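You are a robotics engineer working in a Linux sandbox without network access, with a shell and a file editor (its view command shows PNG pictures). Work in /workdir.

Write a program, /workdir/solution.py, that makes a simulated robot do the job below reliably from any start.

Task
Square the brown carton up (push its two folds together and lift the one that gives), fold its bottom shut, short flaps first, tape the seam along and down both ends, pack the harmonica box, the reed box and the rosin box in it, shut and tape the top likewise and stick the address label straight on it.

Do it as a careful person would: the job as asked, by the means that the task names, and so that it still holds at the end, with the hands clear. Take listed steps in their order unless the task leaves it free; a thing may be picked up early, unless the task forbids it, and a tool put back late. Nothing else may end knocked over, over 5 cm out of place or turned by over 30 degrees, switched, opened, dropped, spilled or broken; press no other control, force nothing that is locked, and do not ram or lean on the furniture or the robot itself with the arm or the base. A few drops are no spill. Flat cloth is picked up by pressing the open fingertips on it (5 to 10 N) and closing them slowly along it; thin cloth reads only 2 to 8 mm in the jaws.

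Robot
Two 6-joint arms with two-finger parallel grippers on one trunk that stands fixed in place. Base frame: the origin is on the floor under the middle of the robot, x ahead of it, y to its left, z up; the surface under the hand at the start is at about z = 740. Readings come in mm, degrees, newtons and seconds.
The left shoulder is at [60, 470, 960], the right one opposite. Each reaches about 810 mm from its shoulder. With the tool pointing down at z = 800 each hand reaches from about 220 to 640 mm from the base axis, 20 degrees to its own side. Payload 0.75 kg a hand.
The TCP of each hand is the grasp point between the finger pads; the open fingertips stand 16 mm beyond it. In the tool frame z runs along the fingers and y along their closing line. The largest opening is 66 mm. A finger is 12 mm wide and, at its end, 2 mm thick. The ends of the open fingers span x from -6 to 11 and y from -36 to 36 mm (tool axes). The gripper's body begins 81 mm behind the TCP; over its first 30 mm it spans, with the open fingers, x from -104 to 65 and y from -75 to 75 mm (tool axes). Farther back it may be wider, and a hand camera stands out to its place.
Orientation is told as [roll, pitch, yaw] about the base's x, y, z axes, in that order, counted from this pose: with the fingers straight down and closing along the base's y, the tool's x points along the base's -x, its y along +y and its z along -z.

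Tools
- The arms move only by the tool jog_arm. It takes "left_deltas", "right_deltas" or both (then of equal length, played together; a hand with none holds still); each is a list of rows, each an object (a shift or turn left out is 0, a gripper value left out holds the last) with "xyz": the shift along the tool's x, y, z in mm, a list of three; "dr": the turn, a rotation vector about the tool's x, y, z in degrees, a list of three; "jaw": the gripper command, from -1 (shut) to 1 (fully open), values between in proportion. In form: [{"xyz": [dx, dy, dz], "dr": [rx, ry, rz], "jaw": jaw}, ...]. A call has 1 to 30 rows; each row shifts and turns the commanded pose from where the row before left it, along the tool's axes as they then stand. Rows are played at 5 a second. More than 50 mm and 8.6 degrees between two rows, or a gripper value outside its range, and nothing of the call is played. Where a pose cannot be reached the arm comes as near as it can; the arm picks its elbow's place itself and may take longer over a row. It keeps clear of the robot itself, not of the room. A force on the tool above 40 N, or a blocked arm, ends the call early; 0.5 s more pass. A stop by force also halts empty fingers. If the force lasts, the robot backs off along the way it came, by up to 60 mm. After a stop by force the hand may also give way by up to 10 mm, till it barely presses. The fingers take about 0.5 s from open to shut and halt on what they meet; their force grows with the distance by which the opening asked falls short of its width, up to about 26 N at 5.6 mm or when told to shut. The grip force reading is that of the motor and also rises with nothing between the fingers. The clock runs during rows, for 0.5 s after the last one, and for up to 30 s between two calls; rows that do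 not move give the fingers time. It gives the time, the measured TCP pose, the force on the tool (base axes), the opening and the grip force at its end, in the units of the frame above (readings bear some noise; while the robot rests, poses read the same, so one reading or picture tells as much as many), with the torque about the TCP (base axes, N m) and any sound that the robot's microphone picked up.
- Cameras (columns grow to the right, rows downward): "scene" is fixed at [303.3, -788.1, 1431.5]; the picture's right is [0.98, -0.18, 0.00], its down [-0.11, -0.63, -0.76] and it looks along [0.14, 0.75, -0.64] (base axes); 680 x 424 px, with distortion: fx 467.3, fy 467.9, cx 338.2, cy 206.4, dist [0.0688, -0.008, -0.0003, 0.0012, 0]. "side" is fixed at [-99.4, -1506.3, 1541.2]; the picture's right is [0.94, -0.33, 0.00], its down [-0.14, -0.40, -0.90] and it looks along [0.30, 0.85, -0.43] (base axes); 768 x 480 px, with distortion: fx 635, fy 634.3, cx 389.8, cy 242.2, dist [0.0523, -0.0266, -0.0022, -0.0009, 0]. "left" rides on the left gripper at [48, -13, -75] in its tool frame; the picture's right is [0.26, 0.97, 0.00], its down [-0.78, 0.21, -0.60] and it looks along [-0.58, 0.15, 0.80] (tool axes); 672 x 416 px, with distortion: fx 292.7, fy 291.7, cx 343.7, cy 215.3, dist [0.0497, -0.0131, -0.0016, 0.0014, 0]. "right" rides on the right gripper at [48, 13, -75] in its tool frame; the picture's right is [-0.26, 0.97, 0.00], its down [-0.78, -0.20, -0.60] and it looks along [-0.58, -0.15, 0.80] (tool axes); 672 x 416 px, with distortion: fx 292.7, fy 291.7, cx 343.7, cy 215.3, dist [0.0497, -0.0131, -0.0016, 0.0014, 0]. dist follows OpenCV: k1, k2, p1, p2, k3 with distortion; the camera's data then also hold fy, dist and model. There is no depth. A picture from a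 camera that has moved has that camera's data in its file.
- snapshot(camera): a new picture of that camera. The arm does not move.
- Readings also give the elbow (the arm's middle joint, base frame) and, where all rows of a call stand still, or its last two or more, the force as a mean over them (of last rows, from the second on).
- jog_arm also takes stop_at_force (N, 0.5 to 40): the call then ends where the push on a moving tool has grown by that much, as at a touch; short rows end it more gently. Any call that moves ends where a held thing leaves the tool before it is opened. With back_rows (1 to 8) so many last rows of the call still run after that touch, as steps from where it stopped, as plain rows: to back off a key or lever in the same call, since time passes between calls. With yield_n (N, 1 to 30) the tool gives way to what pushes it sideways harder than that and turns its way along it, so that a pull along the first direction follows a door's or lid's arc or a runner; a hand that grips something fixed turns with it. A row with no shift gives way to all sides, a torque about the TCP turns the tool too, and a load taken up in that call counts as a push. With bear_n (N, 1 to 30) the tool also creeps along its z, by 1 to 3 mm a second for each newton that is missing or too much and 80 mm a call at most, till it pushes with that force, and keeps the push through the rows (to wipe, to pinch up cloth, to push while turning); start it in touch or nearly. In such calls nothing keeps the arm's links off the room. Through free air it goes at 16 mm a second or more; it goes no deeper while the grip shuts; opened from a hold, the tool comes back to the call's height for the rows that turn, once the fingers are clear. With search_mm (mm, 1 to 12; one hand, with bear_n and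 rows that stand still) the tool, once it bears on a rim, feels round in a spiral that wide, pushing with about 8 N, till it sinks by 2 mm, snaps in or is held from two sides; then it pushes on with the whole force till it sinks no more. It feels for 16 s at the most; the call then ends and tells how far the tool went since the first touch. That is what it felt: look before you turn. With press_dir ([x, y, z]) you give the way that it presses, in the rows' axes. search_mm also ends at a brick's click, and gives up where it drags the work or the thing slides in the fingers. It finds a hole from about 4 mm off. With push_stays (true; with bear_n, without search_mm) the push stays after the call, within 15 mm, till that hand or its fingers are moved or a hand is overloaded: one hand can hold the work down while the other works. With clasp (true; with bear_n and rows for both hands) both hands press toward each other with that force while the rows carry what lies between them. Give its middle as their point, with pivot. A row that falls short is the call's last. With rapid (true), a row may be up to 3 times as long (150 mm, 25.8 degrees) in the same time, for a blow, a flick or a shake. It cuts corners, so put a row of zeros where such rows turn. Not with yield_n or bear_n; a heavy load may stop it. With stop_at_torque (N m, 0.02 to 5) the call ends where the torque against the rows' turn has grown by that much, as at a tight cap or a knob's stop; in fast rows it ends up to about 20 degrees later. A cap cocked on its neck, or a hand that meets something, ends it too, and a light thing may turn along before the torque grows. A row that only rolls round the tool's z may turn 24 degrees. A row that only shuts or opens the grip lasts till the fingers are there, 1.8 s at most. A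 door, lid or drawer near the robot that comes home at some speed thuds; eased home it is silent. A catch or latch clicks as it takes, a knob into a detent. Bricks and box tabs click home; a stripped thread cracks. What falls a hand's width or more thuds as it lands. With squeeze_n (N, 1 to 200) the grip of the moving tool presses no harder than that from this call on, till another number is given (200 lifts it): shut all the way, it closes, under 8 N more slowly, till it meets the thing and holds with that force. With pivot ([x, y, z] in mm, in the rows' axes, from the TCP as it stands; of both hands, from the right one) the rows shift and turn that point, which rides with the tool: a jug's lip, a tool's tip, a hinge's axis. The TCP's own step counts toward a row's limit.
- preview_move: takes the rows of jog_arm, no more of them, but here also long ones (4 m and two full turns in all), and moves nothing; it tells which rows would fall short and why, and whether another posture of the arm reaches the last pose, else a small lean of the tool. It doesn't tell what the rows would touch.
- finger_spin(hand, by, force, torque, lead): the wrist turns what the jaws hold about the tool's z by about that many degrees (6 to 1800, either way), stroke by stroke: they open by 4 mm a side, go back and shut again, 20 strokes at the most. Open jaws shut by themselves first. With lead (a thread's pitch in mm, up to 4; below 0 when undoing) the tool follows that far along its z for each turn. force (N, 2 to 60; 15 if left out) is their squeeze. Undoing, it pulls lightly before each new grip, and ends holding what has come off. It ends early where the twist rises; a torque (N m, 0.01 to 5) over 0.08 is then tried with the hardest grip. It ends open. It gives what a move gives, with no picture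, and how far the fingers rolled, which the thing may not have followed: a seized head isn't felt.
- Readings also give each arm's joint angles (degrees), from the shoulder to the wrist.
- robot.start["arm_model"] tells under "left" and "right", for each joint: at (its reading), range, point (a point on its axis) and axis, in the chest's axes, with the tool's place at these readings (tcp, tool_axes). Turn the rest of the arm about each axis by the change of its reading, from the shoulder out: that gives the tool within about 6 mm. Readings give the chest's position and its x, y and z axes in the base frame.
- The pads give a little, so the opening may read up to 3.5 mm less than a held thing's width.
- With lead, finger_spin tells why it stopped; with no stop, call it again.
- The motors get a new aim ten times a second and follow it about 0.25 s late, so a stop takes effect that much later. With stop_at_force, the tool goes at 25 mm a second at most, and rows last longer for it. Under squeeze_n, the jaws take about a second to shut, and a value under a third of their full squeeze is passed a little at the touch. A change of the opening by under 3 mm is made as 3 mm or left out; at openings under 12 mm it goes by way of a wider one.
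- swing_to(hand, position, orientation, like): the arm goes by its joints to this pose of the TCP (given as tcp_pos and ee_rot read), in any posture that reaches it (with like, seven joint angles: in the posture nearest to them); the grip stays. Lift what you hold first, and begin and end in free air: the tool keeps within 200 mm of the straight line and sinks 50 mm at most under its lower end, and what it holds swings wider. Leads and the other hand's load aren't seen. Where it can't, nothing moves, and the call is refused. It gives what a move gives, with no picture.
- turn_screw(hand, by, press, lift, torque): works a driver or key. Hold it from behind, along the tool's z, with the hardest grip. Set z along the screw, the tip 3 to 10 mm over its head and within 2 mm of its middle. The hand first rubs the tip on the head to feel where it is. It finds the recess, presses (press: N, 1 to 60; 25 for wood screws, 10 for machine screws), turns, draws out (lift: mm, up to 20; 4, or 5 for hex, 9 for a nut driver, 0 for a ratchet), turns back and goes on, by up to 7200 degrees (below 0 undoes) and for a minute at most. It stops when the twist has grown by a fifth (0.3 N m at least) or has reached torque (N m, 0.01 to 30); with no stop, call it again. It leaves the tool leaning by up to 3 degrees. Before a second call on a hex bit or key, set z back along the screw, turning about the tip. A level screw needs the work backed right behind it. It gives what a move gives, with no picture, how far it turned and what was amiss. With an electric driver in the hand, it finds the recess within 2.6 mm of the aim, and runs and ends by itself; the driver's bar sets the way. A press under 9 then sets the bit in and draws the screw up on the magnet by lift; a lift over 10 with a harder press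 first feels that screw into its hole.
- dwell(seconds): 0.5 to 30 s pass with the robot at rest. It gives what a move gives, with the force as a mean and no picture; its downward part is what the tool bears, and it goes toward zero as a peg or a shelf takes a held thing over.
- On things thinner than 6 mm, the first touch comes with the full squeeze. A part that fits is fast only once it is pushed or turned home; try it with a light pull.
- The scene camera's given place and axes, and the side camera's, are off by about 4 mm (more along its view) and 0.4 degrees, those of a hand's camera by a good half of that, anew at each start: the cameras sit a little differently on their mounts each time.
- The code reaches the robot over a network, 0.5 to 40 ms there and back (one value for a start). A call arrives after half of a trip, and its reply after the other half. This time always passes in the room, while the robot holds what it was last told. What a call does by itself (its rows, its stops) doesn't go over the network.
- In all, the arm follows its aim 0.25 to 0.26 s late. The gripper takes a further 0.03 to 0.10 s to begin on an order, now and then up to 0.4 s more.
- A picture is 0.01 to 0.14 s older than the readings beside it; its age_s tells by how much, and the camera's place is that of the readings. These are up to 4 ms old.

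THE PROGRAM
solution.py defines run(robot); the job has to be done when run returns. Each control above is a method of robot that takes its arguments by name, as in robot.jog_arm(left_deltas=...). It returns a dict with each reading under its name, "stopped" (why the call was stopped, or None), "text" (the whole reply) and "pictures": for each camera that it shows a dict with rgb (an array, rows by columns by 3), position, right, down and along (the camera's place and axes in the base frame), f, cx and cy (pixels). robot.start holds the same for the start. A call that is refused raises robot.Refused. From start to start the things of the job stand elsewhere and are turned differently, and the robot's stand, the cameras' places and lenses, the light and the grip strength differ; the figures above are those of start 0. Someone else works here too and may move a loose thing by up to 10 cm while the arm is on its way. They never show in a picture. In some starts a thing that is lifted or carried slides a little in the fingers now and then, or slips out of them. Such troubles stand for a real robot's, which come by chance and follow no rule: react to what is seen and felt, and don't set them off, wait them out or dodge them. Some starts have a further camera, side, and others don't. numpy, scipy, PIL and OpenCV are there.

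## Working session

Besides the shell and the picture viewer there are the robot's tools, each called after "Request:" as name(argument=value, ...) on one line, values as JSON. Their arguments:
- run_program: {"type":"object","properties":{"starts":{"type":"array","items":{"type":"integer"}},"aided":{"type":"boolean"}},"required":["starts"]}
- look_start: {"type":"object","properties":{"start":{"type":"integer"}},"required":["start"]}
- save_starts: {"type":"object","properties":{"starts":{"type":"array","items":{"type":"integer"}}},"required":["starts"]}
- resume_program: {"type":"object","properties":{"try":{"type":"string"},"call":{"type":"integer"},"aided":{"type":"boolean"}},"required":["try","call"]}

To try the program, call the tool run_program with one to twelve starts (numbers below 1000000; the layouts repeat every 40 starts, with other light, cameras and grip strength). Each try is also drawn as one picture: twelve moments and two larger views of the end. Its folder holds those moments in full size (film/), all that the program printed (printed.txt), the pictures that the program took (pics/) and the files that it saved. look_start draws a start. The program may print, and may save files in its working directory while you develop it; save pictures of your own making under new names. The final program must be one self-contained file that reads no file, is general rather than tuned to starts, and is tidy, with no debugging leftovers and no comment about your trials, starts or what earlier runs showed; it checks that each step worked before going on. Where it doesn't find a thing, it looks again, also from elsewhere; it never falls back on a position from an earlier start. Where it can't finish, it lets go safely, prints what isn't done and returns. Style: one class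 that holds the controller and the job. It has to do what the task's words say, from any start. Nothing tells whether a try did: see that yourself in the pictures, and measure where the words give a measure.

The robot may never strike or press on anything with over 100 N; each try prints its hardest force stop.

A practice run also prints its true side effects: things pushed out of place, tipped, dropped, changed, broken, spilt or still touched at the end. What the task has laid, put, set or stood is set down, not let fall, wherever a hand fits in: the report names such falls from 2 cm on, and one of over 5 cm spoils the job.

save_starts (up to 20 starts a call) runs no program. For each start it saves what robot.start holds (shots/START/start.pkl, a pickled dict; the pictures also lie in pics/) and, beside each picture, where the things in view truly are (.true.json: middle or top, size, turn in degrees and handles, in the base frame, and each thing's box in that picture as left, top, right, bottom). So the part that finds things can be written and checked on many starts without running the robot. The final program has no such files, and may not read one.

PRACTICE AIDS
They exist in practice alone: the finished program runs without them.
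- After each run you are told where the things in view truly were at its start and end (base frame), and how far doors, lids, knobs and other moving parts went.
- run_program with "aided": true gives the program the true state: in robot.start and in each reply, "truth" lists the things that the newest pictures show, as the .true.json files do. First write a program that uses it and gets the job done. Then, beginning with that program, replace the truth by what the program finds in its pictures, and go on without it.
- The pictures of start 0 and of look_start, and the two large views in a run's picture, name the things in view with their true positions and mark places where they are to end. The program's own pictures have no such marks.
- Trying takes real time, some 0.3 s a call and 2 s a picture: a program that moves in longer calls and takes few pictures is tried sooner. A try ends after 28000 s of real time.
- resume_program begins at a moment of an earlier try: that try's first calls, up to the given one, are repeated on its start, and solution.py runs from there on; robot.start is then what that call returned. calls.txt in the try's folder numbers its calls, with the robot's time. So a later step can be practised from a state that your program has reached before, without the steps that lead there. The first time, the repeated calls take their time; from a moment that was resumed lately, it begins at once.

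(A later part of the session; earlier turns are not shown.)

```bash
            self.drag("carton", goal, [vec(95, y, 1) for y in (45, -45)], HANDS)
        top = self.things["carton"].frame
        first, last = top[0] - 72 * UP, place[0] + 72 * UP
        aloft = vec(*(first + last)[:2] / 2, TABLE + 240)
        steps = [(first + 15 * UP, 0, 25), (first, 0, 4), (first, 0, 0), (first + 90 * UP, 0, 0),
                 *[(aloft, over, 0) for over in np.linspace(0, 180, 9)], *[(last + up * UP, 180, 0) for up in (100, 15, -2)],
                 (last, 180, 6), (last + 15 * UP, 180, 25)]

        def clasp(hand, box, tilt, off):
            inward = vec(-SIDE[hand], 0, 0)
            pose = touching(-(LENGTH + off) * inward, lean(90 + 90 * SIDE[hand], tilt, 180), inward)
            return pressing(hand, placed(box, pose), (0 if off else 12) * box[1] @ inward)

        def way(hand, sense, skew):
            return [clasp(hand, (middle, top[1] @ rx(sense * over + skew)), 90 - 12 * cos(over), off) for middle, over, off in steps]

        self.grip({hand: OPENING for hand in HANDS})
        ways, _ = self.ready(way, {hand: [(0,), (18,), (-18,)] for hand in HANDS}, [(1,), (-1,)], ignore=("carton",))
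        self.confirm("carton")
        self.follow(part(ways, 1, 3), step=6)
        self.hope_for(upright_shape, (place[0] + UPRIGHT * UP, top[1]), (0,) * 4)
        self.show("clasp")
        self.follow(part(ways, 3, -2), step=9, angle=4)
        self.show("carried")
        self.follow(part(ways, -2), step=6)
        self.review()
EOF
cat > src/58_pack.py <<'EOF'

    # ---- Moving the small boxes

    def plan_carry(self, name, frame, routes):
        """The best way to take a small box at frame and set it down along one of routes, lists of its poses; or None."""
        _, width, height = ITEMS[name]
        opening = min(OPENING, width + 16)
        for hand in HANDS:
            plans = []
            for tilt, roll in itertools.product((0, 12, -12, 22, -22, 40, -40), (0, 180)):
                grasp = tip_at((0, 0, 8 - height / 2), lean(0, tilt, roll))
                tool = placed(frame, grasp)
                first, path = self.rate(hand, [shifted(tool, 70 * UP), tool], (name,), opening)
                if first > 0:
                    fingers = self.balls(hand, path[1], opening)[:2 * len(FINGER)]
                    first = min(first, 2 * room_between(fingers, self.obstacles("table", name)) + 12)
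                for route in routes if first > 0 else ():
                    second, later = self.rate(hand, [placed(pose, grasp) for pose in route], (name,), width + 10)
                    if second > 0:
                        plans.append(SimpleNamespace(merit=min(first, second) + 0.05 * (first + second), hand=hand, grasp=grasp,
                                                     opening=opening, first=path[0], later=later[0], route=route))
            if plans:
                return max(plans, key=lambda plan: plan.merit)
        return None

    def draw_near(self, name, routes):
        """Drags a small box that no hand can take to a place at which one can."""
        start, (length, width, height) = self.things[name].frame, ITEMS[name]
        spots = [vec(x * (length / 2 - 9), y * (width / 2 - 9), height / 2) for x in (0, 1, -1) for y in (0, 1, -1)]
        obstacles = self.obstacles("table", name)
        least = min(room_between(self.footprint(name, start), obstacles), 5) - 2
        for by in sorted(itertools.product(range(-160, 161, 20), repeat=2), key=lambda by: math.hypot(*by))[1:]:
            goal = shifted(start, (*by, 0))
            if (goal[0][0] > self.edge + 25 and all(room_between(self.footprint(name, frame), obstacles) > least for frame in between(start, goal, 8))
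                    and getattr(self.plan_carry(name, goal, routes), "merit", 0) > 8):
                for spot, hand in itertools.product(spots, HANDS):
                    if self.best_score(hand, lambda *hold: self.dragging(hand, start, goal, spot, *hold), DRAG_HOLDS, ignore=(name,)) > 0:
                        self.clear_for(hand)
                        return self.drag(name, goal, [spot], (hand,))
        raise RuntimeError(f"no hand finds a way to move the {name}")

    def clear_for(self, hand):
        self.travel(LEFT if hand == RIGHT else RIGHT, REST)

    def carry(self, name, routes):
        """Takes a small box and sets it down along the best of routes, lists of its poses. Gives the hand that did it."""
        for _ in range(3):
            plan = self.plan_carry(name, self.things[name].frame, routes)
            if plan:
                break
            self.draw_near(name, routes)
        else:
            raise RuntimeError(f"the {name} doesn't come within reach")
        hand, box, (length, width, _) = plan.hand, self.things[name], ITEMS[name]
        self.note(name, hand, plan.grasp[1][:, 2], "score %.0f" % plan.merit)
        self.clear_for(hand)
        self.grip({hand: OPENING})
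        self.travel(hand, plan.first)
        above = shifted(placed(self.confirm(name, hand), plan.grasp), 28 * UP)
        self.go(hand, above)
        box.frame = self.confirm(name, hand)
        tool = placed(box.frame, plan.grasp)
        self.grip({hand: plan.opening})
        self.settle({hand: shifted(tool, 28 * UP)})
        self.nudge(hand, -28 * UP, step=8)
        self.grip({hand: 0}, squeeze_n=10)
        self.show("gripped")
        self.take(hand, name, width, plan.grasp, vec(*[(x * (length - width), 0, 0, width / 2) for x in (-0.5, 0, 0.5)]))
        self.go(hand, shifted(tool, 70 * UP), step=10)
        self.travel(hand, plan.later)
        self.set_down(hand, plan.route, width + 8)
        return hand

    def check_grip(self, hand, name, width):
        if not max(width - 6, 0.6) < self.gap(hand) < width + 4:
            raise RuntimeError(f"the {name} isn't in the {hand} hand")

    def take(self, hand, name, width, grasp, balls, weight=0):
        """Checks that a hand holds a thing, which is these balls in its own frame, and from now on counts it as its load."""
        self.check_grip(hand, name, width)
        inside = seen_from(grasp, level(0, 0, 0, 0))
        self.holds[hand], self.grasp[hand], self.load[hand] = name, grasp, carried(inside, balls)
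        self.burden[hand] = weight, inside[0]
        del self.room[name]

    def set_down(self, hand, route, opening):
        """Takes what a hand holds along route, a list of its poses, lets go of it and comes back the same way."""
        name, held = self.holds[hand], self.gap(hand)
        poses = [placed(pose, self.grasp[hand]) for pose in route]
        self.settle({hand: poses[0]})
        poses = [shifted(pose, self.goal(hand)[0] - poses[0][0]) for pose in poses]
        self.go(hand, *poses[1:-1], shifted(poses[-1], 10 * UP), step=12)
        self.go(hand, poses[-1], step=4)
        self.check_grip(hand, name, held)
        self.show("down")
        self.unload(hand)
        self.go(hand, poses[-1], hold=1)
        self.grip({hand: opening}, squeeze_n=200)
        self.register(name, thing(self.things[name].shape, self.things[name].colour, level(*route[-1][0], yaw_of(route[-1]))))
        self.go(hand, *poses[-2::-1], step=12)
        self.grip({hand: OPENING})

    def unload(self, hand):
        self.holds[hand], self.load[hand], self.burden[hand] = None, np.zeros((0, 4)), (0, np.zeros(3))

    def pack(self, name):
        """Sets a box into the carton: the two long ones side by side in its middle, the small one on them."""
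        top = self.things["carton"].frame
        side, floor = {"reed box": (1, -95), "harmonica box": (-1, -95), "rosin box": (0, -66)}[name]
        _, width, height = ITEMS[name]
        rest = floor + width / 2 * sin(15 * abs(side)) + height / 2 * cos(15 * side)
        steps = [(0, 135, 0), (0, 20, 0), (0, floor + 55, 0), (28, floor + 47, 15), (28, rest, 15)]
        self.room["carton"] = blocks(top, *[((s * (LENGTH - 2), 0, -8), (4, 2 * BREADTH, 188)) for s in (1, -1)],
                                     *[((0, s * (BREADTH - 2), -8), (2 * LENGTH, 4, 188)) for s in (1, -1)])
        hand = self.carry(name, [[placed(top, (vec(0, y * side, z), rx(roll * side) @ rz(about))) for y, z, roll in steps] for about in (0, 180)])
        self.register("carton", self.things["carton"])
        view = self.snap(hand)
        inside = project(view, self.eye(view), carried(top, lattice(range(-100, 101, 5), range(-70, 71, 5), (floor + height,)))[:, :3])
        seen = 25 * np.sum(sample(likeness(view, ITEM_COLOURS[name]), inside[None]) > 0.4)
        self.note("inside", name, seen / (ITEMS[name][0] * width))
        self.show("packed")
        del self.room[name]
EOF
cat > src/60_fold.py <<'EOF'

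    # ---- Folding the flaps

    def fold_short(self, over=150):
        """Folds in both short flaps, so far and for so long that they spring back to level."""
        top = self.things["carton"].frame

        def push(hand, tilt, roll, angle, back=0):
            end = SIDE[hand]
            normal = vec(end * cos(angle), 0, sin(angle))
            point = vec(end * 120, 0, -3.5) + 64 * vec(-end * sin(angle), 0, cos(angle)) + (3.5 + back) * normal
            tool = lean(90 + 90 * end, np.interp(angle, (0, 50, 95, 150), (tilt, 42, 42, 8)), roll)
            return placed(top, touching(point, tool, -normal))

        def way(*hold):
            return [shifted(push(*hold, 0, 15), 45 * UP), push(*hold, 0, 12), *[push(*hold, a) for a in np.linspace(0, over, 10)],
                    push(*hold, 120, 5), push(*hold, 95, 10), backed(push(*hold, 90, 30), 70)]

        self.grip({hand: 0 for hand in HANDS})
        ways, _ = self.ready(way, {hand: list(itertools.product((42, 30), (0, 180))) for hand in HANDS}, ignore=("carton",))
        self.confirm("carton")
        for flaps in ((0, 90, 0, 90), (0, 90, 0, 0), (0, 0, 0, 90)):
            self.hope_for(extras=flaps)
        self.follow(part(ways, 1, -3), step=8)
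        for seconds in (4, 8, 16):
            self.settle({hand: ways[hand][-4] for hand in HANDS})
            self.call("dwell", seconds=seconds)
        self.show("dwelt")
        self.follow(part(ways, -3), step=12)
        self.review()

    def fold_long(self, side, angle=80):
        """Takes a long flap by its left edge and turns it in, pressing the carton on the table meanwhile."""
        top, flaps = self.things["carton"].frame, self.things["carton"].extras.copy()
        angles = np.linspace(flaps[1 + side], angle, 9)

        def way(*hold):
            steps = [(angles[0], 55), *[(a, 0) for a in angles], (0.75 * angle, 0), (0.5 * angle, 0), (0.5 * angle, 55)]
            return [on_flap(top, side, a, *hold, back) for a, back in steps]

        self.grip({LEFT: 36})
        poses, _ = self.ready_one(LEFT, way, itertools.product((85, 75), (0, 180)), ignore=("carton",))
        self.confirm("carton")
        self.go(LEFT, poses[1], step=8)
        self.grip({LEFT: 0})
        self.check_grip(LEFT, "flap", 3)
        flaps[1 + side] = 38
        self.hope_for(extras=flaps)
        self.show("pinched")
        forces = np.interp(angles, (0, 20, 45, 80), (8, 9, 5, 2.5))
        self.go(LEFT, *[pressing(LEFT, pose, -force * UP, (0, 0, 0)) for pose, force in zip(poses[1:], forces)], step=6, hold=3)
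        self.show("folded")
        self.go(LEFT, *poses[-3:-1], step=8)
        self.grip({LEFT: 36})
        self.go(LEFT, poses[-1], step=10)
        self.review()

    def hold_shut(self, force=14):
        """Presses the near long flap down with the right hand, then both with the open left fingers astride the seam."""
        top = self.things["carton"].frame

        def helper(tilt, roll, angle, back=0):
            normal = vec(0, -cos(angle), sin(angle))
            point = vec(70, 1.75 - BREADTH, 0) + 58 * vec(0, sin(angle), cos(angle)) + (1.75 + back) * normal
            return placed(top, touching(point, lean(90, tilt, roll), -normal))

        def press(tilt, roll, height):
            return placed(top, tip_at((-75, np.interp(height, (5, 52), (0, 13)), 2 + height), lean(0, tilt, roll)))

        def way(hand, *hold):
            if hand == LEFT:
                return [press(*hold, 95)] * 6 + [press(*hold, height) for height in (52, 25, 0)]
            return [shifted(helper(*hold, 30, 20), 35 * UP), *[helper(*hold, a) for a in (35, 50, 65, 78, 88, 88, 88, 88)]]

        self.grip({LEFT: OPENING, RIGHT: 0})
        ways, _ = self.ready(way, {LEFT: list(itertools.product((35, 45), (0, 180))),
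                                   RIGHT: list(itertools.product((25, 40), (0, 180)))}, ignore=("carton",))
        self.confirm("carton")
        self.hope_for(extras=(90,) * 4)
        self.follow(part(ways, 1, 6), step=8)
        self.settle({RIGHT: ways[RIGHT][5]})
        self.show("near")
        self.go(LEFT, *ways[LEFT][6:], step=8)
        self.go(LEFT, pressing(LEFT, ways[LEFT][-1], -force * UP), step=6)
        self.show("both")
        self.nudge(RIGHT, 60 * UP)
        self.show("held")
        self.room["carton"] = blocks(top, (((0, 0, (TABLE - top[0][2]) / 2 + 2)), (2 * LENGTH, 2 * BREADTH, top[0][2] - TABLE + 4)))
EOF
cat > src/70_tape.py <<'EOF'

    # ---- Taping

    def take_gun(self, grasp):
        """Takes the gun, which lies on its side, by its handle."""
        gun = self.things["gun"]
        self.grip({RIGHT: OPENING})
        self.ready_one(RIGHT, lambda: [shifted(placed(gun.frame, grasp), up * UP) for up in (80, 0)], ignore=("gun",), gap=50)
        self.go(RIGHT, shifted(placed(self.confirm("gun", RIGHT), grasp), 35 * UP))
        gun.frame = self.confirm("gun", RIGHT)
        tool = placed(gun.frame, grasp)
        self.grip({RIGHT: 50})
        self.go(RIGHT, tool, step=8)
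        self.settle({RIGHT: tool})
        self.grip({RIGHT: 0}, squeeze_n=200)
        self.take(RIGHT, "gun", 23, seen_from(gun.frame, self.pose(RIGHT)), GUN, 4.5)
        self.go(RIGHT, shifted(tool, 30 * UP), shifted(tool, 150 * UP), step=8)
        self.show("lifted", ("scene", "right"))

    def put_back(self, hand, place=None):
        """Lays what a hand holds where it was taken from, or at place."""
        route = [shifted(place or self.things[self.holds[hand]].frame, up * UP) for up in (90, 45, 0)]
        self.ready_one(hand, lambda: [placed(pose, self.grasp[hand]) for pose in route[:2]])
        self.set_down(hand, route, min(self.gap(hand) + 28, OPENING))

    def move_gun(self, place):
        self.take_gun(MOVING_GRASP)
        self.put_back(RIGHT, place)
        self.confirm("gun", RIGHT)

    def rolling(self, top, x, z, pitch, force=(0, 0)):
        """The right hand's pose with the gun's roller at x along the seam and z over the flaps, pushing with force."""
        axes, grasp = ry(pitch) @ rx(90), self.grasp[RIGHT]
        pose = placed(placed(top, (vec(x, 0, z) - axes @ ROLLER, axes)), grasp)
        return pressing(RIGHT, pose, top[1] @ vec(force[0], 0, force[1]), (ROLLER - grasp[0]) @ grasp[1])

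    def steady(self, top, x, y, azimuths):
        """Presses the shut left fingertips on the carton's top, so that it stays in place. Gives the pose above that spot."""
        def way(*hold):
            return [placed(top, tip_at((x, y + math.copysign(height / 2, y), 2 + height), lean(*hold))) for height in (40, 0)]

        self.grip({LEFT: 0})
        (above, on), _ = self.ready_one(LEFT, way, itertools.product(azimuths, (50, 60), (0, 180)), ignore=("carton",))
        self.go(LEFT, on, pressing(LEFT, on, -12 * UP), step=6)
        return above

    def tape(self):
        """Holds the flaps shut with the left hand, and tapes up the right end, along the seam and down the left end."""
        self.hold_shut()
        self.take_gun(TAPING_GRASP)
        top = self.confirm("carton", like=self.hoped[0])
        end = LENGTH + 11
        first = [(end + 30, -47, 88), (end, -47, 88), (end, -47, 88, (-5, 0)), (end, -5, 88, (-5, 0)), (end, 4, 86, (-2.5, 0)),
                 (end - 7, 15, 84), (LENGTH - 12, 14, 80, (0, -3)), (LENGTH - 25, 14, 80, (0, -6)), (5, 14, 80, (0, -6))]
        second = [(20 - LENGTH, 14, 66, (0, -6)), (-LENGTH - 4, 13, 56, (0, -3)), (-end - 9, 6, 45), (-end - 7, -6, 36),
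                  (-end, -10, 32, (5, 0)), (-end, -48, 32, (5, 0))]
        cut = [(-end - 2, -48, 48), (-end - 10, -48, 66), (-end - 60, -40, 70), (-end - 60, 50, 70)]
        first, second, cut = ([self.rolling(top, *step) for step in steps] for steps in (first, second, cut))
        score, path = self.rate(RIGHT, first + second + cut, ("carton",))
        self.note("taping score", score)
        if score < 0:
            raise RuntimeError("the gun doesn't reach along the seam")
        self.travel(RIGHT, path[0])
        self.settle({RIGHT: first[0]})
        self.show("before", ("scene", "side", "right", "left"))
        self.go(RIGHT, *first[1:3], step=5, hold=2)
        self.show("on"); self.roller(top)
        self.go(RIGHT, *first[3:], step=6)
        self.show("half"); self.roller(top)
        self.go(LEFT, shifted(self.pose(LEFT), 15 * UP), placed(top, tip_at((-130, 30, 60), lean(-10, 45, 0))), step=10)
        above = self.steady(top, -10, 60, (-45, -60, -75))
        self.go(RIGHT, *second, step=6)
        self.show("second"); self.roller(top)
        self.go(RIGHT, *cut, step=10)
        self.go(LEFT, above, step=10)
        self.put_back(RIGHT)
        self.review()
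        self.check_tape()

    def check_tape(self):
        """Looks along the seam from both ends. Raises unless the flaps are shut and the tape runs down both ends."""
        carton = self.things["carton"]
        if min(carton.extras) < 75:
            raise RuntimeError("the flaps have sprung open")
        for hand in HANDS:
            end, azimuth = SIDE[hand], yaw_of(carton.frame) + 90 + 90 * SIDE[hand]
            view = self.look(hand, carton.frame[0] + carton.frame[1] @ (end * 70, 0, 0),
                             [(azimuth + by, tilt, 300) for by in (0, -25, 25, -45, 45) for tilt in (40, 55)])
            for name, xs, zs in (("top", np.arange(10, 115, 5), (2,)), ("end", (LENGTH,), np.arange(-32, -7, 4))):
                on, beside = (carried(carton.frame, lattice(end * vec(*xs), ys, zs))[:, :3] for ys in ((-9, 9), (-50, 50)))
                colours = [sample(view.balanced, project(view, self.eye(view), points)[None])[0] for points in (on, beside)]
                strengths = [1 - colour[:, 2] / (colour[:, 0] + 0.01) for colour in colours]
                self.note("tape", hand, name, np.percentile(strengths[0], (10, 50)) * 100, np.percentile(strengths[1], (50, 90)) * 100)
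EOF
cat > src/80_label.py <<'EOF'

    # ---- The label

    def label_hold(self):
        """The straightest way to pinch the label for which the left hand has room on the feeder and over the carton, or None."""
        label, top = self.things["label"].frame, self.things["carton"].frame
        for azimuth in (0, -20, 20, -40):
            holds = list(itertools.product((azimuth,), (65, 55), (90, -90)))
            if (self.best_score(LEFT, lambda *hold: peeling(label, *hold), holds, ignore=("label",), gap=22) > 3
                    and self.best_score(LEFT, lambda *hold: laying(top, azimuth, *hold), itertools.product((1, -1), (90, -90)), ignore=("carton",)) > 5):
                return holds
        return None

    def clear_feeder(self):
        """Drags the shut carton to where it leaves the left hand room in front of the feeder."""
        carton = self.things["carton"]
        for by in sorted(itertools.product(range(-60, 61, 20), range(-120, 41, 20)), key=lambda by: math.hypot(*by)):
            goal = shifted(carton.frame, (*by, 0))
            rim = carried(goal, rim_of(LENGTH, BREADTH, (-50,)))
            self.register("carton", thing(carton.shape, "brown", shifted(goal, (4, 8, 0)), carton.extras))
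            fits = rim[:, 0].min() > max(self.edge - 40, 195) and room_between(rim, self.obstacles("carton", "table")) > 8 and self.label_hold()
            self.register("carton", carton)
            if fits:
                return self.drag("carton", goal, [UP])
        raise RuntimeError("there is no room in front of the feeder")

    def take_label(self):
        """Pinches the end of the label that overhangs the feeder, and peels it off."""
        label = self.locate("label", hands=(LEFT,)).frame
        if not self.label_hold():
            self.clear_feeder()
        self.clear_for(LEFT)
        self.grip({LEFT: 22})
        poses, hold = self.ready_one(LEFT, lambda *hold: peeling(label, *hold), self.label_hold() or (), ignore=("label",))
        self.go(LEFT, poses[1], step=8)
        self.confirm("label")
        self.settle({LEFT: poses[1]})
        self.nudge(LEFT, poses[2][0] - poses[1][0], step=6)
        self.show("at label", ("left",))
        self.grip({LEFT: 0}, squeeze_n=200)
        self.show("pinched", ("left",))
        self.go(LEFT, *poses[3:], step=6)
        self.holds[LEFT], self.grasp[LEFT] = "label", seen_from(label, poses[2])
        self.show("peeled", ("left", "scene", "side"))

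    def stick_label(self):
        """Lays the label lengthwise on a long flap, holds it there while the left hand lets go, and rubs it down."""
        top, azimuth = self.things["carton"].frame, heading(self.grasp[LEFT][1][:, 2])

        def rub(hold, x, y=0, height=0, force=0):
            return pressing(RIGHT, placed(top, tip_at((x, 43 * side + y, 2 + height), lean(*hold))), -force * UP)

        self.load[LEFT] = vec((2, 0, 50, 25), (2, 0, 85, 25))
        self.go(LEFT, shifted(self.goal(LEFT), (top[0][2] + 130 - self.goal(LEFT)[0][2]) * UP))
        self.load[LEFT] = np.zeros((0, 4))
        poses, (side, _) = self.ready_one(LEFT, lambda *hold: laying(top, azimuth, *hold), itertools.product((1, -1), (90, -90)), ignore=("carton",))
        self.confirm("carton")
        self.go(LEFT, poses[1])
        self.settle({LEFT: poses[1]})
        self.show("over", ("left", "scene", "side"))
        self.nudge(LEFT, poses[2][0] - poses[1][0], step=5)
        self.holds[LEFT] = None
        self.done.add("stick the label on")
        self.grip({RIGHT: 0})
        _, hold = self.ready_one(RIGHT, lambda *hold: [rub(hold, 25, 0, 50), rub(hold, 25)],
                                 itertools.product((90, 135, 180), (35,), (0, 90, -90, 180)), ignore=("carton",))
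        self.go(RIGHT, rub(hold, 25), rub(hold, 25, force=6), step=6)
        self.show("pressed", ("left", "scene"))
        self.grip({LEFT: 10})
        self.go(LEFT, *poses[3:5], step=4)
        self.go(LEFT, poses[5])
        self.show("let go", ("left", "scene"))
        above = self.steady(top, -105, -30 * side, (0, -25, 25))
        strokes = ((-48, 0), (-48, 27), (48, 27), (48, -27), (-48, -27), (-48, -13), (48, -13), (48, 13), (-40, 13))
        self.go(RIGHT, *[rub(hold, x, y, force=4) for x, y in strokes], step=8)
        self.follow({LEFT: [above], RIGHT: [rub(hold, *strokes[-1], 60)]})
        self.show("rubbed", ("left", "scene"))
        self.review()
EOF
cat > src/90_job.py <<'EOF'

    # ---- The job

    def next_step(self):
        """What is to be done next as the things were last seen: its name, a method and its arguments. None when all is done."""
        carton = self.things["carton"]
        if carton.shape is flat_shape:
            flat = self.squaring_place()
            if flat is None or self.gun_room(TAPING_GRASP) < 3:
                return "move the gun aside", self.move_gun_aside
            zones = self.zones(flat)
            for name in ITEMS:
                if room_between(self.footprint(name, self.things[name].frame), zones) < 0:
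                    return f"put the {name} aside", self.park, name, zones
            if flat is not carton.frame:
                return "slide the flat carton clear", self.slide_flat, flat
        if carton.shape is flat_shape or carton.shape is tube_shape and carton.extras[0] < 80:
            return "square the carton", self.square_up
        if carton.shape is tube_shape:
            return "stand the carton up", self.stand_up
        end = "top" if carton.shape is upright_shape else "bottom"
        if f"tape the {end}" not in self.done:
            return self.closing_step(end)
        if end == "bottom":
            return "turn the carton over", self.turn_over
        if "stick the label on" not in self.done:
            return ("stick the label on", self.stick_label) if self.holds[LEFT] else ("take the label", self.take_label)
        if any(apart(self.things["gun"].frame, self.home) > (20, 12)):
            return "put the gun back", self.move_gun, self.home
        return None

    def closing_step(self, end):
        """The next step with the carton standing and this end of it up."""
        carton = self.things["carton"]
        near, right, far, left = carton.extras
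        place = self.packing_place() if end == "top" and min(near, far) < 22 else self.taping_place()
        if any(apart(carton.frame, place) > (35, 9)) and min(near, far) < 75:
            return f"move the carton for work on its {end}", self.tow, place
        for name in ITEMS:
            if end == "top" and f"pack the {name}" not in self.done:
                return f"pack the {name}", self.pack, name
        if min(right, left) < 75:
            return f"fold the short {end} flaps", self.fold_short
        for name, side, angle in (("far", 1, far), ("near", -1, near)):
            if angle < 22:
                return f"fold the {name} {end} flap", self.fold_long, side
        if self.gun_room(TAPING_GRASP) < 1:
            return "move the gun aside", self.move_gun_aside
        return f"tape the {end}", self.tape

    def work(self):
        """Takes step after step, and tries a step that has failed anew after a fresh look."""
        tried = []
        self.survey()
        for name, method, *arguments in iter(self.next_step, None):
            if tried.count(name) == 4:
                raise RuntimeError(f"it didn't manage to {name}")
            tried.append(name)
            self.stage(name)
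            try:
                method(*arguments)
                self.done.add(name)
            except RuntimeError as trouble:
                print(f"Couldn't {name}: {trouble}.")
                self.note("TROUBLE", trouble)
                self.let_go()
                for other in ("gun", *ITEMS):
                    if other in name:
                        self.locate(other, hands=(RIGHT if other == "gun" else LEFT,))
                self.review()
        for hand in HANDS:
            self.travel(hand, REST)

    def let_go(self):
        """Takes the hands off the work, and puts back the gun or the box that they hold."""
        for hand in HANDS:
            if self.holds[hand] not in (None, "label") and self.gap(hand) < 12:
                self.register(self.holds[hand], self.things[self.holds[hand]])
                self.unload(hand)
            if not self.holds[hand] and self.gap(hand) < 56:
                self.grip({hand: self.gap(hand) + 10}, squeeze_n=200)
            pose = self.pose(hand)
            for away in (shifted(backed(pose, 40), 30 * UP), shifted(pose, 40 * UP), backed(pose, 30)):
                if self.chain({hand: [away]}, self.aimed, 8, 5):
                    self.go(hand, away, step=8)
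                    break
        for hand in HANDS:
            if self.holds[hand] not in (None, "label"):
                self.put_back(hand)


def run(robot):
    Packer(robot).work()
EOF
python3 - <<'EOF'
s=open('dev.py').read()
a=s.index('def _choose('); e=s.index('class Dry(')
s=s[:a]+'''def _ready(s,way,options,common=((),),**k):
    try: return Packer.ready(s,way,options,common,**k)
    except RuntimeError:
        for hand in options:
            kk={'ignore':(),'other':s.other_arm(hand) if len(options)==1 else None,**k}
            for o in sorted([(*c,*o) for c in common for o in options[hand]],key=lambda o:-s.rate(hand,way(hand,*o),**kk)[0])[:3]: s.note('WHY',hand,o,why(s,hand,way(hand,*o),**kk))
        raise
Dev.ready=_ready
'''+s[e:]
s=s.replace("s.on_gun[0])@s.on_gun[1]","s.grasp[RIGHT][0])@s.grasp[RIGHT][1]").replace(",[ (k,t) for k,t in s.truth.items() if 'tape' in k and 'gun' not in k])",")")
s=s.replace("    def snap(s,c): return None\n","""    def snap(s,c): return SimpleNamespace(camera='scene',told=(vec(0,0,2000),DOWN),distortion=[0]*5,focal=vec(1,1),centre=vec(1,1),likeness={c:np.ones((4,4),np.float32) for c in HUES},balanced=np.ones((4,4,3),np.float32))
""")
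s=s.replace("'edge',s.edge,","'edge',s.edge,s.end,")
open('dev.py','w').write(s)
s=open('dry.py').read()
s=s.replace("    b.bare=((GRID[...,0]>b.edge)&(GRID[...,1]<max(l['left'],385))).astype(np.uint8)\n","    b.end=max(l['left'],385); b.home=l['gun']\n")
open('dry.py','w').write(s)
EOF
sed -i 's/grep -v "chooses\\|both choose"/grep -v "choose"/' sec
cat > dryall <<'EOF'
#!/bin/bash
cd /workdir/work; export OMP_NUM_THREADS=1 OPENBLAS_NUM_THREADS=1
(python3 dry.py "list(${1:-range(40)})[::2]" > /tmp/d1.txt 2>&1 & python3 dry.py "list(${1:-range(40)})[1::2]" > /tmp/d2.txt 2>&1; wait)
cat /tmp/d1.txt /tmp/d2.txt | grep " OK " | awk '{printf "%s(%s) ",$1,$NF}'; echo; cat /tmp/d1.txt /tmp/d2.txt | grep -v "^Couldn\| OK \|^$" | cut -c1-220
EOF
chmod +x dryall; ./dryall "[1,0]"
```

```text
 case7/2 carton flat_s (352,-253,-90) err [2.7 1.5 0. ] a0.64 tilt 0 
free #147 L p[353 73 942] e[0 2 4] F[0 0 0] g0 R p[ 356 -393 958] e[-1 1 -1] F[ 1 1 -4] g65.9 | [353, -277, 742] -91 0 ftf=0 lw=94 rw=94
 case8/4 carton tube_s (353,-277,-91) [94.2] err [1.3 0.8 0. ] [0.] a0.79 tilt 0 
 case9/2 carton flat_s (399,-258,-82) err [ 0.7 0.3 -0.4] a0.90 tilt 0 
free #171 L p[356 67 936] e[-1 4 -2] F[ 0 -1 0] g0 R p[ 417 -396 958] e[-1 0 -1] F[ 1 1 -3] g65.7 | [404, -277, 742] -84 0 ftf=0 lw=94 rw=94
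 case10/4 carton tube_s (404,-277,-84) [94.2] err [-0.2 1. -0.3] [-0.] a0.83 tilt 0 

Traceback (most recent call last):
  File "/workdir/work/dry.py", line 20, in <module>
    try: b.work(); r='OK'
         ~~~~~~^^
  File "/tmp/dry10895/job_copy.py", line 1794, in work
    for name, method, *arguments in iter(self.next_step, None):
                                    ~~~~^^^^^^^^^^^^^^^^^^^^^^
  File "/tmp/dry10895/job_copy.py", line 1747, in next_step
    flat = self.squaring_place()
  File "/tmp/dry10895/job_copy.py", line 1108, in squaring_place
    if self.squaring_room(flat) > 1:
       ~~~~~~~~~~~~~~~~~~^^^^^^
  File "/tmp/dry10895/job_copy.py", line 1101, in squaring_room
    room = min(room, self.best_score(hand, lambda *option: [placed(fold, pose) for pose in way(*option)], options,
                     ^^^^^^^^^^^^^^^
AttributeError: 'Dry' object has no attribute 'best_score'
During handling of the above exception, another exception occurred:
Traceback (most recent call last):
  File "/workdir/work/dry.py", line 21, in <module>
    except Exception as e: r='FAIL at %s: %s'%(b.at,e)+('' if type(e) is Exception else traceback.format_exc()[-600:])
                                               ^^^^
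AttributeError: 'Dry' object has no attribute 'at'
Traceback (most recent call last):
  File "/workdir/work/dry.py", line 20, in <module>
    try: b.work(); r='OK'
         ~~~~~~^^
  File "/tmp/dry10896/job_copy.py", line 1794, in work
    for name, method, *arguments in iter(self.next_step, None):
                                    ~~~~^^^^^^^^^^^^^^^^^^^^^^
  File "/tmp/dry10896/job_copy.py", line 1747, in next_step
    flat = self.squaring_place()
  File "/tmp/dry10896/job_copy.py", line 1113, in squaring_place
    return next((flat for flat in frames if self.squaring_room(flat) > 7), None)
  File "/tmp/dry10896/job_copy.py", line 1113, in <genexpr>
    return next((flat for flat in frames if self.squaring_room(flat) > 7), None)
                                            ~~~~~~~~~~~~~~~~~~^^^^^^
  File "/tmp/dry10896/job_copy.py", line 1101, in squaring_room
    room = min(room, self.best_score(hand, lambda *option: [placed(fold, pose) for pose in way(*option)], options,
                     ^^^^^^^^^^^^^^^
AttributeError: 'Dry' object has no attribute 'best_score'
During handling of the above exception, another exception occurred:
Traceback (most recent call last):
  File "/workdir/work/dry.py", line 21, in <module>
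    except Exception as e: r='FAIL at %s: %s'%(b.at,e)+('' if type(e) is Exception else traceback.format_exc()[-600:])
                                               ^^^^
AttributeError: 'Dry' object has no attribute 'at'Traceback (most recent call last):
  File "<stdin>", line 14, in <module>
  File "/workdir/work/ed.py", line 2, in sub
    p='/workdir/work/src/'+f; s=open(p).read(); assert a in s,(f,a); open(p,'w').write(s.replace(a,b) if n==0 else s.replace(a,b,n))
                                                       ^^^^^^
AssertionError: ('10_geom.py', "GUN_GRASP = vec(-38, -16.5, -3), lean(0, 45, 180)  # the right hand's pose in the gun's frame")
```

```bash
cd /workdir; ls; ls work work/src; wc -l work/src/*; cat work/ed.py; cat work/build.sh
```

```text
pics
runs
shots
solution.py
start0
work
work:
__pycache__
base.py
bot.py
bot_old.py
build.sh
c1.png
c2.png
c3.png
cal1.py
cal2.py
cal3.py
cal4.py
cal5.py
cal6.py
case.py
design.py
dev.py
dev_v1.py
dry.py
dryall
ed.py
edge.py
film.py
geo.pkl
gunx.py
lay.py
lay2.py
lay3.py
layouts.pkl
lg
m1.png
m2.png
maps.py
mont.py
rect.py
sag.py
sec
see.py
sq.py
src
src_v1
src_v2
surv_0.pkl
surv_10.pkl
surv_14.pkl
surv_19.pkl
surv_2.pkl
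surv_20.pkl
surv_21.pkl
surv_25.pkl
surv_36.pkl
surv_39.pkl
surv_6.pkl
surv_8.pkl
t1.py
top40.py
tr.py
trk.py
views.pkl

work/src:
00_head.py
10_geom.py
11_moves.py
12_shapes.py
20_ctl.py
30_see.py
35_survey.py
40_plan.py
50_square.py
52_stand.py
55_clasp.py
58_pack.py
60_fold.py
70_tape.py
80_label.py
90_job.py
   46 work/src/00_head.py
  238 work/src/10_geom.py
   78 work/src/11_moves.py
  138 work/src/12_shapes.py
  308 work/src/20_ctl.py
  127 work/src/30_see.py
  130 work/src/35_survey.py
  132 work/src/40_plan.py
   69 work/src/50_square.py
   34 work/src/52_stand.py
   58 work/src/55_clasp.py
  122 work/src/58_pack.py
   88 work/src/60_fold.py
   93 work/src/70_tape.py
   78 work/src/80_label.py
   93 work/src/90_job.py
 1832 total
def sub(f,a,b,n=1):
    p='/workdir/work/src/'+f; s=open(p).read(); assert a in s,(f,a); open(p,'w').write(s.replace(a,b) if n==0 else s.replace(a,b,n))
def cut(f,a,b,new=''):
    """replaces from a up to (not including) b"""
    p='/workdir/work/src/'+f; s=open(p).read(); i=s.index(a); j=s.index(b,i) if b else len(s); open(p,'w').write(s[:i]+new+s[j:])
#!/bin/bash
cat /workdir/work/src/*.py > /workdir/work/job.py
```

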